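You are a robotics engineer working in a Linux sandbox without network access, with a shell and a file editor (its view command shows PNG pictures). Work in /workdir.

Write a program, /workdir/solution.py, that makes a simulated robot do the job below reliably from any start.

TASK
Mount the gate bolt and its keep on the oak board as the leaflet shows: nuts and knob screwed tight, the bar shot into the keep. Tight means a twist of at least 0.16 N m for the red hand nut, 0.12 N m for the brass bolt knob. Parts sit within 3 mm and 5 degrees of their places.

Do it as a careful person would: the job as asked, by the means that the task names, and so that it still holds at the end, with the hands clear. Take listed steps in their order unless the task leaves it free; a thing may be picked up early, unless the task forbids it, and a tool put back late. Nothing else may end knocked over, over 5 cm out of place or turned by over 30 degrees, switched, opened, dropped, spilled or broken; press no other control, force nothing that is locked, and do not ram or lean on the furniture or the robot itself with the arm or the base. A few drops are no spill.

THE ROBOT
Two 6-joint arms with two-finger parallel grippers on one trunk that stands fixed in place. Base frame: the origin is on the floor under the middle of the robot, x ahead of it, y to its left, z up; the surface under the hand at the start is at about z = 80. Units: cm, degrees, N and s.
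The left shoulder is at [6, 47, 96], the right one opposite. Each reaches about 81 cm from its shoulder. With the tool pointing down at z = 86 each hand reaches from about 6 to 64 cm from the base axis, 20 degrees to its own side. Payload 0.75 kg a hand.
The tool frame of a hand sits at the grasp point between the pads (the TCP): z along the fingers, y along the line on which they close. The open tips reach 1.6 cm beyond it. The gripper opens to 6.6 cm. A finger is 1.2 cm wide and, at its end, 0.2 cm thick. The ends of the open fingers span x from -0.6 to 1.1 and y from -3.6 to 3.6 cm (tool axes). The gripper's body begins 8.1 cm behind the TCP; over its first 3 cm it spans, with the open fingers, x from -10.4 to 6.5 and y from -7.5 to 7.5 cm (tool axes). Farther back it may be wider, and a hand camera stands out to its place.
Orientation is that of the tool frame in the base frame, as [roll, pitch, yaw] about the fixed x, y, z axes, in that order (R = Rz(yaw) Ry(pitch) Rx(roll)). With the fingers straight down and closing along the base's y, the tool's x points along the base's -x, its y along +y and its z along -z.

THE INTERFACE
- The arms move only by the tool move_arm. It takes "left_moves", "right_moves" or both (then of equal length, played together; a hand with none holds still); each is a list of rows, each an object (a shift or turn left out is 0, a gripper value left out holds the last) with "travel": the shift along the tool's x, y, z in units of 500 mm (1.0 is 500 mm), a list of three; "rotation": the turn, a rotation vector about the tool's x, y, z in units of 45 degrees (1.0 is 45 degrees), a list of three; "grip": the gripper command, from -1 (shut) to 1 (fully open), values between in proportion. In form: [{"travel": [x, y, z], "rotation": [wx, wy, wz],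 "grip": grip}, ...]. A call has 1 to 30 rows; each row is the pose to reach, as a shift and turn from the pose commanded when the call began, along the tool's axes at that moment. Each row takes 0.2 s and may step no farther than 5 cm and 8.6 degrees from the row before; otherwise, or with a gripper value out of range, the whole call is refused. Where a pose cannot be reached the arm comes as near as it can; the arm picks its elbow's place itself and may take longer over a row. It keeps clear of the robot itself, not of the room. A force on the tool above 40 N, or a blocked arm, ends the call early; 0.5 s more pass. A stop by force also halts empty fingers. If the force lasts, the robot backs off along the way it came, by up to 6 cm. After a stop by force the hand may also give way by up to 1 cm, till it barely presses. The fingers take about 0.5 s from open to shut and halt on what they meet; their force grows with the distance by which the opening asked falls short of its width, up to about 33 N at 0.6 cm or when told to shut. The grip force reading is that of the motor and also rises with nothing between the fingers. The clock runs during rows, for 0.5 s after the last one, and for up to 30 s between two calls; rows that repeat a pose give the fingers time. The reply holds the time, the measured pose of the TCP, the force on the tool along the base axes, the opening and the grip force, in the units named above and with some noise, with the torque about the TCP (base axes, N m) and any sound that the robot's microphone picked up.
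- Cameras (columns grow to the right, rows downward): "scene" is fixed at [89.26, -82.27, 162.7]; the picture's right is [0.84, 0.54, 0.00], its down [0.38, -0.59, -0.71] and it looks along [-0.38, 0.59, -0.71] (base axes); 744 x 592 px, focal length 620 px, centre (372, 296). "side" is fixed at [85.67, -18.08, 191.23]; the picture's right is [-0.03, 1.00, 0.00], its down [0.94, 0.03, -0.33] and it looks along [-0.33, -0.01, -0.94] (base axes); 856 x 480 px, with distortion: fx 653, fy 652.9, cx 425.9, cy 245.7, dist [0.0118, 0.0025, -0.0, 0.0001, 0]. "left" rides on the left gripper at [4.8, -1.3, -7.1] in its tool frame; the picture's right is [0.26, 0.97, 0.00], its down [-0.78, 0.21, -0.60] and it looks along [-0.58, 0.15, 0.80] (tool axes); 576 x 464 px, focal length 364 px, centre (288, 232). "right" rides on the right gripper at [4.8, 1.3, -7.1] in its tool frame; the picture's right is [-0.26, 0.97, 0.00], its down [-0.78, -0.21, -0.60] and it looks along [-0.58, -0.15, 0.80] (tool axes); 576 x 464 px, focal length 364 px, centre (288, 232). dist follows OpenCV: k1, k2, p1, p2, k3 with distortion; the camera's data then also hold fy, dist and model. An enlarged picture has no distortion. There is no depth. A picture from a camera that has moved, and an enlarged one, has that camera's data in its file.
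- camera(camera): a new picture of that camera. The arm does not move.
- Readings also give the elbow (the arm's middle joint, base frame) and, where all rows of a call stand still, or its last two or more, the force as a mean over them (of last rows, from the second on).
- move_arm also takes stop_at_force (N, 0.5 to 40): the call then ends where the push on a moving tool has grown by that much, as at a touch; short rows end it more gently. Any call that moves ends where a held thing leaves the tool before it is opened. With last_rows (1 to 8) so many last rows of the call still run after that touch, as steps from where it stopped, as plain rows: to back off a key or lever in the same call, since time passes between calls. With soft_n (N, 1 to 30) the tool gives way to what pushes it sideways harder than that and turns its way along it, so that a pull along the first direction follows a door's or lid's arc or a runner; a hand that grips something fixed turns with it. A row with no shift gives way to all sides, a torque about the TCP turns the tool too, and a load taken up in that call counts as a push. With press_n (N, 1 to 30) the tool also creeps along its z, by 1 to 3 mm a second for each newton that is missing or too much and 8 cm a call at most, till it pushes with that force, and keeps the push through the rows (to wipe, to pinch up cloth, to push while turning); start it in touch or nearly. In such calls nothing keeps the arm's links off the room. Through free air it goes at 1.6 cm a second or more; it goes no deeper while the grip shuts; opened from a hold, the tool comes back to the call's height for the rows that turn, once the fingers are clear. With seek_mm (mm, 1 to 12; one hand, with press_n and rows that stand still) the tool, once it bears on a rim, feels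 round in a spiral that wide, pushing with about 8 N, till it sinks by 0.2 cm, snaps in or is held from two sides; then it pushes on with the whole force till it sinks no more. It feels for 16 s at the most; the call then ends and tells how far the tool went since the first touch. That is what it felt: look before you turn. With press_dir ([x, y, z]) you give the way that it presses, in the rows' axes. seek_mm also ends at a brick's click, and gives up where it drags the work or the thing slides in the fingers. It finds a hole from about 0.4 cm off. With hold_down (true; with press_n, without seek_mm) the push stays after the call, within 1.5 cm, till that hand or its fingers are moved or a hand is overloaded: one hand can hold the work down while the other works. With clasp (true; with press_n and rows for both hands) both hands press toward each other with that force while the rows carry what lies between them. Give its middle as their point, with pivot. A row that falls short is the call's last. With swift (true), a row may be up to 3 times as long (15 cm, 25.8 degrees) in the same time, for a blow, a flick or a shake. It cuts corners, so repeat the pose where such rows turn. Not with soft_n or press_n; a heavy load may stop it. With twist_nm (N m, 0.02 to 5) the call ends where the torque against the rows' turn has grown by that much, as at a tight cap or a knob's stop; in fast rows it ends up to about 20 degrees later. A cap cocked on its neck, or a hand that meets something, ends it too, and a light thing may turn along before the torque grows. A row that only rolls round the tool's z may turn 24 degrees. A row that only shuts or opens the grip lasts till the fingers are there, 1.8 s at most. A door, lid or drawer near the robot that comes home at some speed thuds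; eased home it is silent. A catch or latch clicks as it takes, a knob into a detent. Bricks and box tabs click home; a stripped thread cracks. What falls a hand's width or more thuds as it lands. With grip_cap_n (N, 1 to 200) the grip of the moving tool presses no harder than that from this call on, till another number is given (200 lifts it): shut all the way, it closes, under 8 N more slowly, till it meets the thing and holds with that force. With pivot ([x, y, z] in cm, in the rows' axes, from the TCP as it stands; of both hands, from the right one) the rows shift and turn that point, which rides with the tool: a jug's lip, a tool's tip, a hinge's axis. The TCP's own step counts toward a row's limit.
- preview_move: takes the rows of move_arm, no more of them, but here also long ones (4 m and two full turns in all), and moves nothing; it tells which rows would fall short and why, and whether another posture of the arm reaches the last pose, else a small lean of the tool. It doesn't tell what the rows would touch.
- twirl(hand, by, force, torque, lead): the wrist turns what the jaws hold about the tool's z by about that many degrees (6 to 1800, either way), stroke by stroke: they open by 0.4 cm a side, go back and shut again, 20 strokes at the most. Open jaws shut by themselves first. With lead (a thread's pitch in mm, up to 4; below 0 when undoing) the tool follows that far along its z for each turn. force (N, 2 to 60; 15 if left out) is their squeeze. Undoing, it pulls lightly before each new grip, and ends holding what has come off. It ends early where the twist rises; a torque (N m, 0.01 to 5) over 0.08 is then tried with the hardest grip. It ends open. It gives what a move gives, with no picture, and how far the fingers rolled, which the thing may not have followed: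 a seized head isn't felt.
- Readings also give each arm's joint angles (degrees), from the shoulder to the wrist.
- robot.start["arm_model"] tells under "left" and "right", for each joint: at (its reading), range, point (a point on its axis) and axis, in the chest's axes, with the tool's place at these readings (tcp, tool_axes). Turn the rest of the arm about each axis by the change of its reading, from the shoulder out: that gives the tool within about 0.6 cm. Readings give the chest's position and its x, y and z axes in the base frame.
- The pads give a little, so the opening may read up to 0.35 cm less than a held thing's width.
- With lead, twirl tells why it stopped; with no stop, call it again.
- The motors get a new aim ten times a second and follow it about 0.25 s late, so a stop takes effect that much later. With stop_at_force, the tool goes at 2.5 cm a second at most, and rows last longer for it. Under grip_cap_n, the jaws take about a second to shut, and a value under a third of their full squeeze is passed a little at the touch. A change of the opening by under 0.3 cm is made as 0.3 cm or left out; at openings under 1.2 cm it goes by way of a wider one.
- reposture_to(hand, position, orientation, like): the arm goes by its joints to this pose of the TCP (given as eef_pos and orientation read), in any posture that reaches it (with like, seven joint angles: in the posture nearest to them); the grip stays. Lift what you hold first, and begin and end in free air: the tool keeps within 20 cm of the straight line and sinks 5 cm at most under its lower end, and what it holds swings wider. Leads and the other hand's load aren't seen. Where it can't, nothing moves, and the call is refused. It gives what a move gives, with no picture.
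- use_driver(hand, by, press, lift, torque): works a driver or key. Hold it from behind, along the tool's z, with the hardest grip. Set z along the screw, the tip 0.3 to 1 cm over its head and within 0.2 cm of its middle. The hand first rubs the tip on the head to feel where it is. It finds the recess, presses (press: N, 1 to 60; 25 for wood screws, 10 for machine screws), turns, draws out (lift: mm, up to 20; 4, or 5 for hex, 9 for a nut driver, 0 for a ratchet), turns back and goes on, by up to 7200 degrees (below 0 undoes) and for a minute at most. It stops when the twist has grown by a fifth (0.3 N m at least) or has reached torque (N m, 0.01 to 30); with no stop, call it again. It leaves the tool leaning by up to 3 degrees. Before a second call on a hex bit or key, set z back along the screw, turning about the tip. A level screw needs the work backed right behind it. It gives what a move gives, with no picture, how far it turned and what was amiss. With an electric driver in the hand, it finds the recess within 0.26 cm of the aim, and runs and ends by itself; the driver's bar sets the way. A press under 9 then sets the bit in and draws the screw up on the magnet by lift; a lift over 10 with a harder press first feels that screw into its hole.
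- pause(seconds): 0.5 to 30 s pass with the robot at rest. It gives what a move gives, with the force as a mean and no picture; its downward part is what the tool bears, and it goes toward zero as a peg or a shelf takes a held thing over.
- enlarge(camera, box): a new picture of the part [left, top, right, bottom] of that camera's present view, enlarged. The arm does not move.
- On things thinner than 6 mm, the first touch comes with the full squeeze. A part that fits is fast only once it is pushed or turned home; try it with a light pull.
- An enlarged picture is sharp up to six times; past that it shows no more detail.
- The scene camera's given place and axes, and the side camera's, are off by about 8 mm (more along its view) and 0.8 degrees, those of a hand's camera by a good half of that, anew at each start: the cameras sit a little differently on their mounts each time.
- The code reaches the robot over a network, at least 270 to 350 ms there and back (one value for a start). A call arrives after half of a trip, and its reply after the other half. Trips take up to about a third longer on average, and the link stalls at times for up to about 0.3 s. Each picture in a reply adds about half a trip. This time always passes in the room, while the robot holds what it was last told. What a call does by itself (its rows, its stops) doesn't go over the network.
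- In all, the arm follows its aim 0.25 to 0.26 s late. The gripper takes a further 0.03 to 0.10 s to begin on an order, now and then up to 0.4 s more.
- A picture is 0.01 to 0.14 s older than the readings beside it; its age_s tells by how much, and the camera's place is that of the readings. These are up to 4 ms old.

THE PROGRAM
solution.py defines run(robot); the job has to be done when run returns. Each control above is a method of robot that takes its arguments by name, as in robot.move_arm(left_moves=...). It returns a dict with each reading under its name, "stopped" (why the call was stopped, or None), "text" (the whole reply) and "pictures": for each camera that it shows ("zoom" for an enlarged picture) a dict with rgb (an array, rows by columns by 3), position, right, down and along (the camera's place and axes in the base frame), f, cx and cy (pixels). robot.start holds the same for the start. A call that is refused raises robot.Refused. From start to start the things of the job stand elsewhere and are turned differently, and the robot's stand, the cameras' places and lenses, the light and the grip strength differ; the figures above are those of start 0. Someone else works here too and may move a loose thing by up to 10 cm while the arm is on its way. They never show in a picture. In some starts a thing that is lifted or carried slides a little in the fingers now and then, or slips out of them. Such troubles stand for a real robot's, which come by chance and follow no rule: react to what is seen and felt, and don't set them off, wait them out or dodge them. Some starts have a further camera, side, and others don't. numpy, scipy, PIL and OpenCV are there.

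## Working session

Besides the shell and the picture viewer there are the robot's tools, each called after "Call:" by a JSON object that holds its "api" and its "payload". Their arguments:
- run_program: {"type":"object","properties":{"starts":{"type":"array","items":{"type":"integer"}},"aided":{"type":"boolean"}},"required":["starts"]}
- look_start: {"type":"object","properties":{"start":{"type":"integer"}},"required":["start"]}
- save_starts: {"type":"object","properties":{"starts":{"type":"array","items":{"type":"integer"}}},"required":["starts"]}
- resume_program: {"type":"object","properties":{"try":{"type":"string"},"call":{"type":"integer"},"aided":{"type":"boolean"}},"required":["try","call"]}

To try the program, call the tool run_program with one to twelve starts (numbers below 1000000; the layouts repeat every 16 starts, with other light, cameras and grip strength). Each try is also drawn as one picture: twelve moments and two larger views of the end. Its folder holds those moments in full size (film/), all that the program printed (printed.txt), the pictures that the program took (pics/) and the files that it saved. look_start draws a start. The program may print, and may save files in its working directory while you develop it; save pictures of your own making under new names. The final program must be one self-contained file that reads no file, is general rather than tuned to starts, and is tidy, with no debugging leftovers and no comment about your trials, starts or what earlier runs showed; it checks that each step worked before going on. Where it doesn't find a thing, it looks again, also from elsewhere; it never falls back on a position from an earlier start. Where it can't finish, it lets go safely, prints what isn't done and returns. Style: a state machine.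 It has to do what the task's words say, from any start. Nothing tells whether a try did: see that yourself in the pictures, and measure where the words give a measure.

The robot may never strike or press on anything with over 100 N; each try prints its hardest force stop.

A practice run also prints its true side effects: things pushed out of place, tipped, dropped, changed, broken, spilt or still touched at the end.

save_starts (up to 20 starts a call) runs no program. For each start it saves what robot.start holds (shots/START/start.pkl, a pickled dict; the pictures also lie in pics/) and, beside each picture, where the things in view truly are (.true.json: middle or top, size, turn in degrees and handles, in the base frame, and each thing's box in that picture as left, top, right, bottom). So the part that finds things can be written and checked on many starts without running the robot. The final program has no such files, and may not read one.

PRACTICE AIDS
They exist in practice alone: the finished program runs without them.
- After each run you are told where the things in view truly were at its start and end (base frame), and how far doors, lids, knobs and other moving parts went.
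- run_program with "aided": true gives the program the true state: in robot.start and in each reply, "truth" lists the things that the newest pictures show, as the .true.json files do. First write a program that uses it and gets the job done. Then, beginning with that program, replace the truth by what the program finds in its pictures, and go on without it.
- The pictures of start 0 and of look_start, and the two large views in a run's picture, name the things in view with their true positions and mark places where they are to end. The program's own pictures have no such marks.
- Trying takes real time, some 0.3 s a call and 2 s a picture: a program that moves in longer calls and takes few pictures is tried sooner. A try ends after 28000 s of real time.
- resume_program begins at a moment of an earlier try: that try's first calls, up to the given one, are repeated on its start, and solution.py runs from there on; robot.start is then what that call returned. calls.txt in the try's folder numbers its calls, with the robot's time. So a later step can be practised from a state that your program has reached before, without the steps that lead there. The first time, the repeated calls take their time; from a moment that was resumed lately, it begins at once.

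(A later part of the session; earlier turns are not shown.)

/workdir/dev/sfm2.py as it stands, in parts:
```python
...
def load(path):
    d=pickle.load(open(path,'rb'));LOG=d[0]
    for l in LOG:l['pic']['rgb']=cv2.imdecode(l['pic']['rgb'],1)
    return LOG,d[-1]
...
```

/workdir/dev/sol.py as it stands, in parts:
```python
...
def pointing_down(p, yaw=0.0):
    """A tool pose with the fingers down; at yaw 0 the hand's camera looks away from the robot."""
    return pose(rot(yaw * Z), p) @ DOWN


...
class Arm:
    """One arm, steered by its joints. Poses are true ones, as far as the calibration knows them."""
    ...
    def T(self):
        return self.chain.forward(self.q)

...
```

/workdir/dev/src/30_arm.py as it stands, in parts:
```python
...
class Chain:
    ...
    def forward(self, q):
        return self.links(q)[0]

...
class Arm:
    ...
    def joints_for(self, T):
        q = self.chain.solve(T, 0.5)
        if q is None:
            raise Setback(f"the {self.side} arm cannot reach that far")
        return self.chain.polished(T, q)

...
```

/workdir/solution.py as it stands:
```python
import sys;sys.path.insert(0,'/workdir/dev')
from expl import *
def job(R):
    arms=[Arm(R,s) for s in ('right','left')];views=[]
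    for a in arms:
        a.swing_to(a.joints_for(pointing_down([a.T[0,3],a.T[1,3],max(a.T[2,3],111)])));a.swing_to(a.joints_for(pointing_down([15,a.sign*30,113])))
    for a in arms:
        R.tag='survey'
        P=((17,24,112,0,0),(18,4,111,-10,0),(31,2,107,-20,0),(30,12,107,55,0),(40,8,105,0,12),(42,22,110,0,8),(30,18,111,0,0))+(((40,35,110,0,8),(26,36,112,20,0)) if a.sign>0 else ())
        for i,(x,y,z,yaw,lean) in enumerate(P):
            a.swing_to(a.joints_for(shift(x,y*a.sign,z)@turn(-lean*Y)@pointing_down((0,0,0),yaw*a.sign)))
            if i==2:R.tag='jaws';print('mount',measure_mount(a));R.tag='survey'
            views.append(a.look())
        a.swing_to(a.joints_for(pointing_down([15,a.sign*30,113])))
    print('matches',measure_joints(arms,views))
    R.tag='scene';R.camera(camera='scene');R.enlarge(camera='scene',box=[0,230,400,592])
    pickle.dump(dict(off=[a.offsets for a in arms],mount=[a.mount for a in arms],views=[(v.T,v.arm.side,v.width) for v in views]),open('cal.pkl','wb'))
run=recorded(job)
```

Call:
{"api": "run_program", "payload": {"starts": [32,33,34,35,36,37,38,39], "aided": true}}

```text
start 32: the program ran to its end; ended at 0 s after 0 calls; force stops 0; side effects: none; picture: runs/015_start32/film.png
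truly, at the start (base frame, cm): bolt plate middle [40.2, 26.5, 82.7], turned -90.0 degrees; bolt keep middle [30.4, 26.0, 81.9], turned 18.0 degrees; square steel bar middle [50.3, 22.1, 80.6], turned -74.0 degrees; red hand nut middle [32.4, 15.9, 82.3], turned 136.0 degrees; red hand nut middle [37.8, -1.9, 81.4], turned -179.0 degrees; red hand nut middle [43.6, 11.9, 82.3], turned 64.0 degrees; brass bolt knob middle [50.4, 9.4, 81.2], turned 22.0 degrees; oak sample board middle [40.0, -15.0, 82.4], turned -90.0 degrees; gate bolt parts board middle [37.2, 17.5, 80.9], turned -90.0 degrees; twenty-two millimetre spanner middle [53.8, -3.9, 80.4], turned -88.0 degrees; blue padlock shackle middle [62.5, 22.5, 80.6], slid to 0.95 (shut 0.0, open 0.9); blue padlock middle [66.3, 24.2, 80.9], turned -65.0 degrees; small padlock shackle middle [69.6, -13.2, 85.2], slid to 0.8 (shut 0.0, open 0.8); twenty-four millimetre spanner middle [54.6, -31.5, 80.5], turned 91.0 degrees; blue padlock key middle [68.2, 25.1, 80.9], turned -65.0 degrees; small padlock middle [69.6, -13.2, 81.6], turned 145.0 degrees
truly, at the end (base frame, cm): bolt plate middle [40.2, 26.5, 82.7], turned -90.0 degrees; bolt keep middle [30.4, 26.0, 81.9], turned 18.0 degrees; square steel bar middle [50.3, 22.1, 80.6], turned -74.0 degrees; red hand nut middle [32.4, 15.9, 82.3], turned 136.0 degrees; red hand nut middle [37.8, -1.9, 81.4], turned -179.0 degrees; red hand nut middle [43.6, 11.9, 82.3], turned 64.0 degrees; brass bolt knob middle [50.4, 9.4, 81.2], turned 22.0 degrees; oak sample board middle [40.0, -15.0, 82.4], turned -90.0 degrees; gate bolt parts board middle [37.2, 17.5, 80.9], turned -90.0 degrees; twenty-two millimetre spanner middle [53.8, -3.9, 80.4], turned -88.0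 degrees; blue padlock shackle middle [62.5, 22.5, 80.6], slid to 0.95 (shut 0.0, open 0.9); blue padlock middle [66.3, 24.2, 80.9], turned -65.0 degrees; small padlock shackle middle [69.6, -13.2, 85.2], slid to 0.8 (shut 0.0, open 0.8); twenty-four millimetre spanner middle [54.6, -31.5, 80.5], turned 91.0 degrees; blue padlock key middle [68.2, 25.1, 80.9], turned -65.0 degrees; small padlock middle [69.6, -13.2, 81.6], turned 145.0 degrees
truly, parts that move: blue padlock shackle slides from 0 (shut) to 9 (open) mm: 9.5 at the start, 9.5 to 9.5 on the way, 9.5 at the end; small padlock shackle slides from 0 (shut) to 8 (open) mm: 8 at the start, 8 to 8 on the way, 8 at the end
Traceback (most recent call last):
  File "/workdir/dev/rec.py", line 32, in run
    try:f(R)
        ~^^^
  File "solution.py", line 6, in job
    a.swing_to(a.joints_for(pointing_down([a.T[0,3],a.T[1,3],max(a.T[2,3],111)])));a.swing_to(a.joints_for(pointing_down([15,a.sign*30,113])))
               ~~~~~~~~~~~~^^^^^^^^^^^^^^^^^^^^^^^^^^^^^^^^^^^^^^^^^^^^^^^^^^^^^^
  File "/workdir/dev/sol.py", line 557, in joints_for
    raise Setback(f"the {self.side} arm cannot reach that far")
sol.Setback: the right arm cannot reach that far

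start 33: the program ran to its end; ended at 84 s after 52 calls; force stops 0; side effects: none; picture: runs/015_start33/film.png
truly, at the start (base frame, cm): bolt plate middle [36.4, 18.7, 82.7], turned -153.0 degrees; bolt keep middle [41.5, -8.7, 81.5], turned 2.0 degrees; square steel bar middle [27.0, 12.5, 82.3], turned -90.0 degrees; red hand nut middle [32.4, 4.6, 82.3], turned 17.0 degrees; red hand nut middle [20.4, -3.4, 81.4], turned 113.0 degrees; red hand nut middle [29.7, -4.8, 82.3], turned -20.0 degrees; brass bolt knob middle [27.0, -15.6, 81.2], turned -15.0 degrees; gate bolt parts board middle [32.0, 5.5, 80.9], turned -90.0 degrees; oak sample board middle [35.0, -25.0, 82.4], turned -90.0 degrees; twenty-two millimetre spanner middle [48.8, -13.9, 80.4], turned -88.0 degrees; blue padlock shackle middle [57.5, 12.5, 80.6], slid to 0.95 (shut 0.0, open 0.9); blue padlock middle [61.3, 14.2, 80.9], turned -65.0 degrees; blue padlock key middle [63.2, 15.1, 80.9], turned -65.0 degrees; twenty-four millimetre spanner middle [49.6, -41.5, 80.5], turned 91.0 degrees; small padlock shackle middle [64.6, -23.2, 85.2], slid to 0.8 (shut 0.0, open 0.8); small padlock middle [64.6, -23.2, 81.6], turned 145.0 degrees
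truly, at the end (base frame, cm): bolt plate middle [36.4, 18.7, 82.7], turned -153.0 degrees; bolt keep middle [41.5, -8.7, 81.5], turned 2.0 degrees; square steel bar middle [27.0, 12.5, 82.3], turned -90.0 degrees; red hand nut middle [32.4, 4.6, 82.3], turned 17.0 degrees; red hand nut middle [20.4, -3.4, 81.4], turned 113.0 degrees; red hand nut middle [29.7, -4.8, 82.3], turned -20.0 degrees; brass bolt knob middle [27.0, -15.6, 81.2], turned -15.0 degrees; oak sample board middle [35.0, -25.0, 82.4], turned -90.0 degrees; gate bolt leaflet middle [32.4, -63.2, 93.3], turned -93.0 degrees; gate bolt parts board middle [32.0, 5.5, 80.9], turned -90.0 degrees
truly, parts that move: blue padlock shackle slides from 0 (shut) to 9 (open) mm: 9.5 at the start, 9.5 to 9.5 on the way, 9.5 at the end; small padlock shackle slides from 0 (shut) to 8 (open) mm: 8 at the start, 8 to 8 on the way, 8 at the end; big padlock shackle slides from 0 (shut) to 11 (open) mm: 10.5 at the start, 10.5 to 10.5 on the way, 10.5 at the end; vice jaw slides from 0 (shut) to 80 (open) mm: -0 at the start, -0 to -0 on the way, -0 at the end; vice screw bar turns from 0 (shut) to 200 (open) degrees: -0 at the start, -0 to -0 on the way, -0 at the end
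mount True
mount True
matches [321, 644]

start 34: the program ran to its end; ended at 0 s after 0 calls; force stops 0; side effects: none; picture: runs/015_start34/film.png
truly, at the start (base frame, cm): bolt plate middle [52.7, 29.1, 82.0], turned -177.0 degrees; bolt keep middle [41.5, 7.3, 81.9], turned -115.0 degrees; square steel bar middle [35.4, 32.2, 81.5], turned 89.0 degrees; red hand nut middle [47.9, 16.7, 82.3], turned -93.0 degrees; red hand nut middle [41.0, 39.5, 81.4], turned -144.0 degrees; red hand nut middle [30.9, 13.3, 81.4], turned -166.0 degrees; brass bolt knob middle [31.0, 4.9, 81.2], turned -115.0 degrees; oak sample board middle [45.0, -10.0, 82.4], turned -90.0 degrees; gate bolt parts board middle [43.0, 19.4, 80.9], turned -93.0 degrees; twenty-two millimetre spanner middle [58.8, 1.1, 80.4], turned -88.0 degrees; twenty-four millimetre spanner middle [59.6, -26.5, 80.5], turned 91.0 degrees
truly, at the end (base frame, cm): bolt plate middle [52.7, 29.1, 82.0], turned -177.0 degrees; bolt keep middle [41.5, 7.3, 81.9], turned -115.0 degrees; square steel bar middle [35.4, 32.2, 81.5], turned 89.0 degrees; red hand nut middle [47.9, 16.7, 82.3], turned -93.0 degrees; red hand nut middle [41.0, 39.5, 81.4], turned -144.0 degrees; red hand nut middle [30.9, 13.3, 81.4], turned -166.0 degrees; brass bolt knob middle [31.0, 4.9, 81.2], turned -115.0 degrees; oak sample board middle [45.0, -10.0, 82.4], turned -90.0 degrees; gate bolt parts board middle [43.0, 19.4, 80.9], turned -93.0 degrees; twenty-two millimetre spanner middle [58.8, 1.1, 80.4], turned -88.0 degrees; twenty-four millimetre spanner middle [59.6, -26.5, 80.5], turned 91.0 degrees
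Traceback (most recent call last):
  File "/workdir/dev/rec.py", line 32, in run
    try:f(R)
        ~^^^
  File "solution.py", line 6, in job
    a.swing_to(a.joints_for(pointing_down([a.T[0,3],a.T[1,3],max(a.T[2,3],111)])));a.swing_to(a.joints_for(pointing_down([15,a.sign*30,113])))
               ~~~~~~~~~~~~^^^^^^^^^^^^^^^^^^^^^^^^^^^^^^^^^^^^^^^^^^^^^^^^^^^^^^
  File "/workdir/dev/sol.py", line 557, in joints_for
    raise Setback(f"the {self.side} arm cannot reach that far")
sol.Setback: the right arm cannot reach that far

start 35: the program ran to its end; ended at 85 s after 52 calls; force stops 0; side effects: none; picture: runs/015_start35/film.png
truly, at the start (base frame, cm): bolt plate middle [45.1, 22.9, 81.9], turned -162.0 degrees; bolt keep middle [46.7, -11.3, 81.6], turned 84.0 degrees; square steel bar middle [32.0, 12.5, 82.3], turned -90.0 degrees; red hand nut middle [42.0, 3.0, 82.3], turned -90.0 degrees; red hand nut middle [60.4, -14.6, 81.4], turned 97.0 degrees; red hand nut middle [27.5, 23.9, 81.4], turned -14.0 degrees; brass bolt knob middle [47.5, 7.1, 81.2], turned -119.0 degrees; oak sample board middle [40.0, -25.0, 82.4], turned -90.0 degrees; gate bolt parts board middle [37.0, 5.5, 80.9], turned -90.0 degrees; twenty-two millimetre spanner middle [53.8, -13.9, 80.4], turned -88.0 degrees; small padlock shackle middle [69.6, -23.2, 85.2], slid to 0.8 (shut 0.0, open 0.8); blue padlock shackle middle [62.5, 12.5, 80.6], slid to 0.95 (shut 0.0, open 0.9); twenty-four millimetre spanner middle [54.6, -41.5, 80.5], turned 91.0 degrees; small padlock middle [69.6, -23.2, 81.6], turned 145.0 degrees; blue padlock middle [66.3, 14.2, 80.9], turned -65.0 degrees
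truly, at the end (base frame, cm): bolt plate middle [45.1, 22.9, 81.9], turned -162.0 degrees; bolt keep middle [46.7, -11.3, 81.6], turned 84.0 degrees; square steel bar middle [32.0, 12.5, 82.3], turned -90.0 degrees; red hand nut middle [42.0, 3.0, 82.3], turned -90.0 degrees; red hand nut middle [60.4, -14.6, 81.4], turned 97.0 degrees; red hand nut middle [27.5, 23.9, 81.4], turned -14.0 degrees; brass bolt knob middle [47.5, 7.1, 81.2], turned -119.0 degrees; oak sample board middle [40.0, -25.0, 82.4], turned -90.0 degrees
truly, parts that move: small padlock shackle slides from 0 (shut) to 8 (open) mm: 8 at the start, 8 to 8 on the way, 8 at the end; blue padlock shackle slides from 0 (shut) to 9 (open) mm: 9.5 at the start, 9.5 to 9.5 on the way, 9.5 at the end; vice jaw slides from 0 (shut) to 80 (open) mm: -0 at the start, -0 to -0 on the way, -0 at the end; vice screw bar turns from 0 (shut) to 200 (open) degrees: -0 at the start, -0 to -0 on the way, -0 at the end
mount True
mount True
matches [322, 520]

start 36: the program ran to its end; ended at 81 s after 52 calls; force stops 0; side effects: none; picture: runs/015_start36/film.png
truly, at the start (base frame, cm): bolt plate middle [54.4, 12.5, 81.5], turned -111.0 degrees; bolt keep middle [54.6, -18.8, 81.0], turned -85.0 degrees; square steel bar middle [30.4, 9.0, 80.6], turned 94.0 degrees; red hand nut middle [45.2, -1.3, 82.3], turned -47.0 degrees; red hand nut middle [31.2, -7.7, 81.4], turned 12.0 degrees; red hand nut middle [53.8, -0.7, 81.4], turned 85.0 degrees; brass bolt knob middle [32.3, -13.4, 81.2], turned 23.0 degrees; gate bolt parts board middle [42.0, 0.5, 80.9], turned -90.0 degrees; oak sample board middle [45.0, -30.0, 82.4], turned -90.0 degrees; twenty-two millimetre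 spanner middle [58.8, -18.9, 80.4], turned -88.0 degrees; blue padlock shackle middle [67.5, 7.5, 80.6], slid to 0.95 (shut 0.0, open 0.9); blue padlock middle [71.3, 9.2, 80.9], turned -65.0 degrees; twenty-four millimetre spanner middle [59.6, -46.5, 80.5], turned 91.0 degrees
truly, at the end (base frame, cm): bolt plate middle [54.4, 12.5, 81.5], turned -111.0 degrees; bolt keep middle [54.6, -18.8, 81.0], turned -85.0 degrees; square steel bar middle [30.4, 9.0, 80.6], turned 94.0 degrees; red hand nut middle [45.2, -1.3, 82.3], turned -47.0 degrees; red hand nut middle [31.2, -7.7, 81.4], turned 12.0 degrees; red hand nut middle [53.8, -0.7, 81.4], turned 85.0 degrees; brass bolt knob middle [32.3, -13.4, 81.2], turned 23.0 degrees; oak sample board middle [45.0, -30.0, 82.4], turned -90.0 degrees
truly, parts that move: blue padlock shackle slides from 0 (shut) to 9 (open) mm: 9.5 at the start, 9.5 to 9.5 on the way, 9.5 at the end; small padlock shackle slides from 0 (shut) to 8 (open) mm: 8 at the start, 8 to 8 on the way, 8 at the end; vice jaw slides from 0 (shut) to 80 (open) mm: -0 at the start, -0 to -0 on the way, -0 at the end; vice screw bar turns from 0 (shut) to 200 (open) degrees: -0 at the start, -0 to -0 on the way, -0 at the end
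mount True
mount True
matches [211, 597]

start 37: the program ran to its end; ended at 88 s after 52 calls; force stops 0; side effects: none; picture: runs/015_start37/film.png
truly, at the start (base frame, cm): bolt plate middle [43.9, 12.3, 82.4], turned 60.0 degrees; bolt keep middle [41.5, -11.0, 81.9], turned 129.0 degrees; square steel bar middle [28.3, 9.3, 81.6], turned -71.0 degrees; red hand nut middle [42.0, -2.0, 82.3], turned -90.0 degrees; red hand nut middle [49.8, -11.5, 81.4], turned -163.0 degrees; red hand nut middle [49.0, -5.1, 81.4], turned -46.0 degrees; brass bolt knob middle [27.5, -20.4, 81.2], turned 170.0 degrees; gate bolt parts board middle [37.0, 0.5, 80.9], turned -90.0 degrees; oak sample board middle [40.0, -30.0, 82.4], turned -90.0 degrees; twenty-two millimetre spanner middle [53.8, -18.9, 80.4], turned -88.0 degrees; twenty-four millimetre spanner middle [54.6, -46.5, 80.5], turned 91.0 degrees; blue padlock shackle middle [62.5, 7.5, 80.6], slid to 0.95 (shut 0.0, open 0.9); small padlock shackle middle [69.6, -28.2, 85.2], slid to 0.8 (shut 0.0, open 0.8); blue padlock middle [66.3, 9.2, 80.9], turned -65.0 degrees; small padlock middle [69.6, -28.2, 81.6], turned 145.0 degrees; blue padlock key middle [68.2, 10.1, 80.9], turned -65.0 degrees
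truly, at the end (base frame, cm): bolt plate middle [43.9, 12.3, 82.4], turned 60.0 degrees; bolt keep middle [41.5, -11.0, 81.9], turned 129.0 degrees; square steel bar middle [28.3, 9.3, 81.6], turned -71.0 degrees; red hand nut middle [42.0, -2.0, 82.3], turned -90.0 degrees; red hand nut middle [49.8, -11.5, 81.4], turned -163.0 degrees; red hand nut middle [49.0, -5.1, 81.4], turned -46.0 degrees; brass bolt knob middle [27.5, -20.4, 81.2], turned 170.0 degrees; oak sample board middle [40.0, -30.0, 82.4], turned -90.0 degrees
truly, parts that move: blue padlock shackle slides from 0 (shut) to 9 (open) mm: 9.5 at the start, 9.5 to 9.5 on the way, 9.5 at the end; small padlock shackle slides from 0 (shut) to 8 (open) mm: 8 at the start, 8 to 8 on the way, 8 at the end; vice jaw slides from 0 (shut) to 80 (open) mm: -0 at the start, -0 to -0 on the way, -0 at the end; vice screw bar turns from 0 (shut) to 200 (open) degrees: -0 at the start, -0 to -0 on the way, -0 at the end
mount True
mount True
matches [478, 650]

start 38: the program ran to its end; ended at 84 s after 52 calls; force stops 0; side effects: none; picture: runs/015_start38/film.png
truly, at the start (base frame, cm): bolt plate middle [46.0, 28.7, 82.4], turned 21.0 degrees; bolt keep middle [34.0, 2.9, 81.9], turned -33.0 degrees; square steel bar middle [35.8, 20.8, 82.3], turned -87.0 degrees; red hand nut middle [40.5, 9.9, 82.3], turned 57.0 degrees; red hand nut middle [59.2, 15.1, 81.4], turned 137.0 degrees; red hand nut middle [53.4, -1.0, 81.4], turned 12.0 degrees; brass bolt knob middle [55.1, 8.6, 81.2], turned 84.0 degrees; gate bolt parts board middle [41.1, 14.1, 80.9], turned -87.0 degrees; oak sample board middle [45.0, -15.0, 82.4], turned -90.0 degrees; blue padlock shackle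 middle [67.5, 22.5, 80.6], slid to 0.95 (shut 0.0, open 0.9); blue padlock middle [71.3, 24.2, 80.9], turned -65.0 degrees; blue padlock key middle [73.2, 25.1, 80.9], turned -65.0 degrees; twenty-two millimetre spanner middle [58.8, -3.9, 80.4], turned -88.0 degrees
truly, at the end (base frame, cm): bolt plate middle [46.0, 28.7, 82.4], turned 21.0 degrees; bolt keep middle [34.0, 2.9, 81.9], turned -33.0 degrees; square steel bar middle [35.8, 20.8, 82.3], turned -87.0 degrees; red hand nut middle [40.5, 9.9, 82.3], turned 57.0 degrees; red hand nut middle [59.2, 15.1, 81.4], turned 137.0 degrees; red hand nut middle [53.4, -1.0, 81.4], turned 12.0 degrees; brass bolt knob middle [55.1, 8.6, 81.2], turned 84.0 degrees; gate bolt parts board middle [41.1, 14.1, 80.9], turned -87.0 degrees
truly, parts that move: blue padlock shackle slides from 0 (shut) to 9 (open) mm: 9.5 at the start, 9.5 to 9.5 on the way, 9.5 at the end; small padlock shackle slides from 0 (shut) to 8 (open) mm: 8 at the start, 8 to 8 on the way, 8 at the end; vice jaw slides from 0 (shut) to 80 (open) mm: -0 at the start, -0 to -0 on the way, -0 at the end
mount True
mount True
matches [187, 490]

start 39: the program ran to its end; ended at 0 s after 0 calls; force stops 0; side effects: none; picture: runs/015_start39/film.png
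truly, at the start (base frame, cm): bolt plate middle [35.0, 29.5, 82.7], turned -90.0 degrees; bolt keep middle [23.6, 8.0, 81.9], turned 7.0 degrees; square steel bar middle [25.2, 35.8, 81.5], turned -109.0 degrees; red hand nut middle [34.6, 17.3, 82.3], turned -102.0 degrees; red hand nut middle [47.6, 30.1, 81.4], turned -139.0 degrees; red hand nut middle [43.7, 23.4, 81.4], turned -146.0 degrees; brass bolt knob middle [22.8, -1.8, 81.2], turned -64.0 degrees; oak sample board middle [35.0, -10.0, 82.4], turned -90.0 degrees; gate bolt parts board middle [32.0, 20.5, 80.9], turned -90.0 degrees; twenty-two millimetre spanner middle [48.8, 1.1, 80.4], turned -88.0 degrees; blue padlock shackle middle [57.5, 27.5, 80.6], slid to 0.95 (shut 0.0, open 0.9); twenty-four millimetre spanner middle [49.6, -26.5, 80.5], turned 91.0 degrees; blue padlock middle [61.3, 29.2, 80.9], turned -65.0 degrees; small padlock shackle middle [64.6, -8.2, 85.2], slid to 0.8 (shut 0.0, open 0.8); vice jaw middle [57.0, 67.0, 87.0], slid to -0.0 (shut 0.0, open 8.0); blue padlock key middle [63.2, 30.1, 80.9], turned -65.0 degrees
truly, at the end (base frame, cm): bolt plate middle [35.0, 29.5, 82.7], turned -90.0 degrees; bolt keep middle [23.6, 8.0, 81.9], turned 7.0 degrees; square steel bar middle [25.2, 35.8, 81.5], turned -109.0 degrees; red hand nut middle [34.6, 17.3, 82.3], turned -102.0 degrees; red hand nut middle [47.6, 30.1, 81.4], turned -139.0 degrees; red hand nut middle [43.7, 23.4, 81.4], turned -146.0 degrees; brass bolt knob middle [22.8, -1.8, 81.2], turned -64.0 degrees; oak sample board middle [35.0, -10.0, 82.4], turned -90.0 degrees; gate bolt parts board middle [32.0, 20.5, 80.9], turned -90.0 degrees; twenty-two millimetre spanner middle [48.8, 1.1, 80.4],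 turned -88.0 degrees; blue padlock shackle middle [57.5, 27.5, 80.6], slid to 0.95 (shut 0.0, open 0.9); twenty-four millimetre spanner middle [49.6, -26.5, 80.5], turned 91.0 degrees; blue padlock middle [61.3, 29.2, 80.9], turned -65.0 degrees; small padlock shackle middle [64.6, -8.2, 85.2], slid to 0.8 (shut 0.0, open 0.8); vice jaw middle [57.0, 67.0, 87.0], slid to -0.0 (shut 0.0, open 8.0); blue padlock key middle [63.2, 30.1, 80.9], turned -65.0 degrees
truly, parts that move: blue padlock shackle slides from 0 (shut) to 9 (open) mm: 9.5 at the start, 9.5 to 9.5 on the way, 9.5 at the end; small padlock shackle slides from 0 (shut) to 8 (open) mm: 8 at the start, 8 to 8 on the way, 8 at the end; vice jaw slides from 0 (shut) to 80 (open) mm: -0 at the start, -0 to -0 on the way, -0 at the end
Traceback (most recent call last):
  File "/workdir/dev/rec.py", line 32, in run
    try:f(R)
        ~^^^
  File "solution.py", line 6, in job
    a.swing_to(a.joints_for(pointing_down([a.T[0,3],a.T[1,3],max(a.T[2,3],111)])));a.swing_to(a.joints_for(pointing_down([15,a.sign*30,113])))
               ~~~~~~~~~~~~^^^^^^^^^^^^^^^^^^^^^^^^^^^^^^^^^^^^^^^^^^^^^^^^^^^^^^
  File "/workdir/dev/sol.py", line 557, in joints_for
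    raise Setback(f"the {self.side} arm cannot reach that far")
sol.Setback: the right arm cannot reach that far
```

```bash
cd /workdir && sed -i 's/a.swing_to(a.joints_for(pointing_down(\[a.T\[0,3\],a.T\[1,3\],max(a.T\[2,3\],111)\])));//' solution.py && grep -n "for a in arms" -A1 solution.py | head -3; python - <<'E'
import sys;sys.path.insert(0,'/workdir/dev')
from expl import *
for k in range(16):
    s=pickle.load(open(f'/workdir/shots/{k}/start.pkl','rb'))
    class Rb:start=s
    o=[]
    for side in('right','left'):
        a=Arm(Rb,side);q=a.joints_for(pointing_down([15,a.sign*30,113]))
        o+=[a.T[:3,3],round(min(a.chain.forward(a.q+(q-a.q)*t)[2,3] for t in np.linspace(0,1,20)),1)]
    print(k,*o,a.chain.shoulder)
E
```

```text
5:    for a in arms:
6-        a.swing_to(a.joints_for(pointing_down([15,a.sign*30,113])))
7:    for a in arms:
0 [ 28.13  -6.58 108.93] 108.9 [ 34.17  23.97 109.99] 110.0 [ 6.02 47.01 96.01]
1 [ 32.54 -13.64 102.42] 102.4 [ 33.24  11.75 102.31] 102.3 [ 6.02 47.   96.  ]
2 [ 28.82  -0.99 102.23] 102.2 [ 35.02  38.11 105.59] 105.6 [ 6.01 47.   95.99]
3 [ 31.72 -15.47 104.54] 104.5 [ 31.47  16.13 105.46] 105.5 [ 5.98 47.   95.99]
4 [ 36.27 -20.59 102.39] 102.4 [ 28.08   6.9  109.1 ] 109.1 [ 6. 47. 96.]
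5 [ 29.92 -18.78 108.27] 108.3 [ 35.07   3.35 102.24] 102.2 [ 6.01 47.   96.  ]
6 [ 28.55  -4.36 106.83] 106.8 [ 29.85  19.   109.83] 109.8 [ 6.01 46.99 96.  ]
7 [ 29.91 -46.95 103.63] 103.6 [ 35.95  43.24 113.97] 113.0 [ 5.99 47.01 96.  ]
8 [ 27.42  -8.93 106.2 ] 106.2 [ 31.79  15.3  106.86] 106.9 [ 6.01 47.01 95.99]
9 [ 28.45  -4.88 105.43] 105.4 [ 39.79  35.14 107.75] 107.8 [ 6.01 47.01 96.02]
10 [ 35.2   -2.5  102.22] 102.2 [ 32.19  26.72 110.62] 110.6 [ 6.03 47.   95.98]
11 [ 34.31  -7.71 102.23] 102.2 [ 34.41  23.67 102.49] 102.5 [ 6.   47.   96.02]
12 [ 34.65  -6.37 102.31] 102.3 [ 32.66  26.06 112.66] 112.7 [ 6.02 47.   95.98]
13 [ 32.82 -13.   102.39] 102.4 [ 26.54  11.53 108.66] 108.7 [ 6.   47.   95.98]
14 [ 26.3  -11.96 107.72] 107.7 [ 31.48  16.1  110.42] 110.4 [ 6.01 47.   96.  ]
15 [ 35.11  -3.02 102.24] 102.2 [ 42.97  41.3  106.43] 106.4 [ 6.02 47.   96.01]
```

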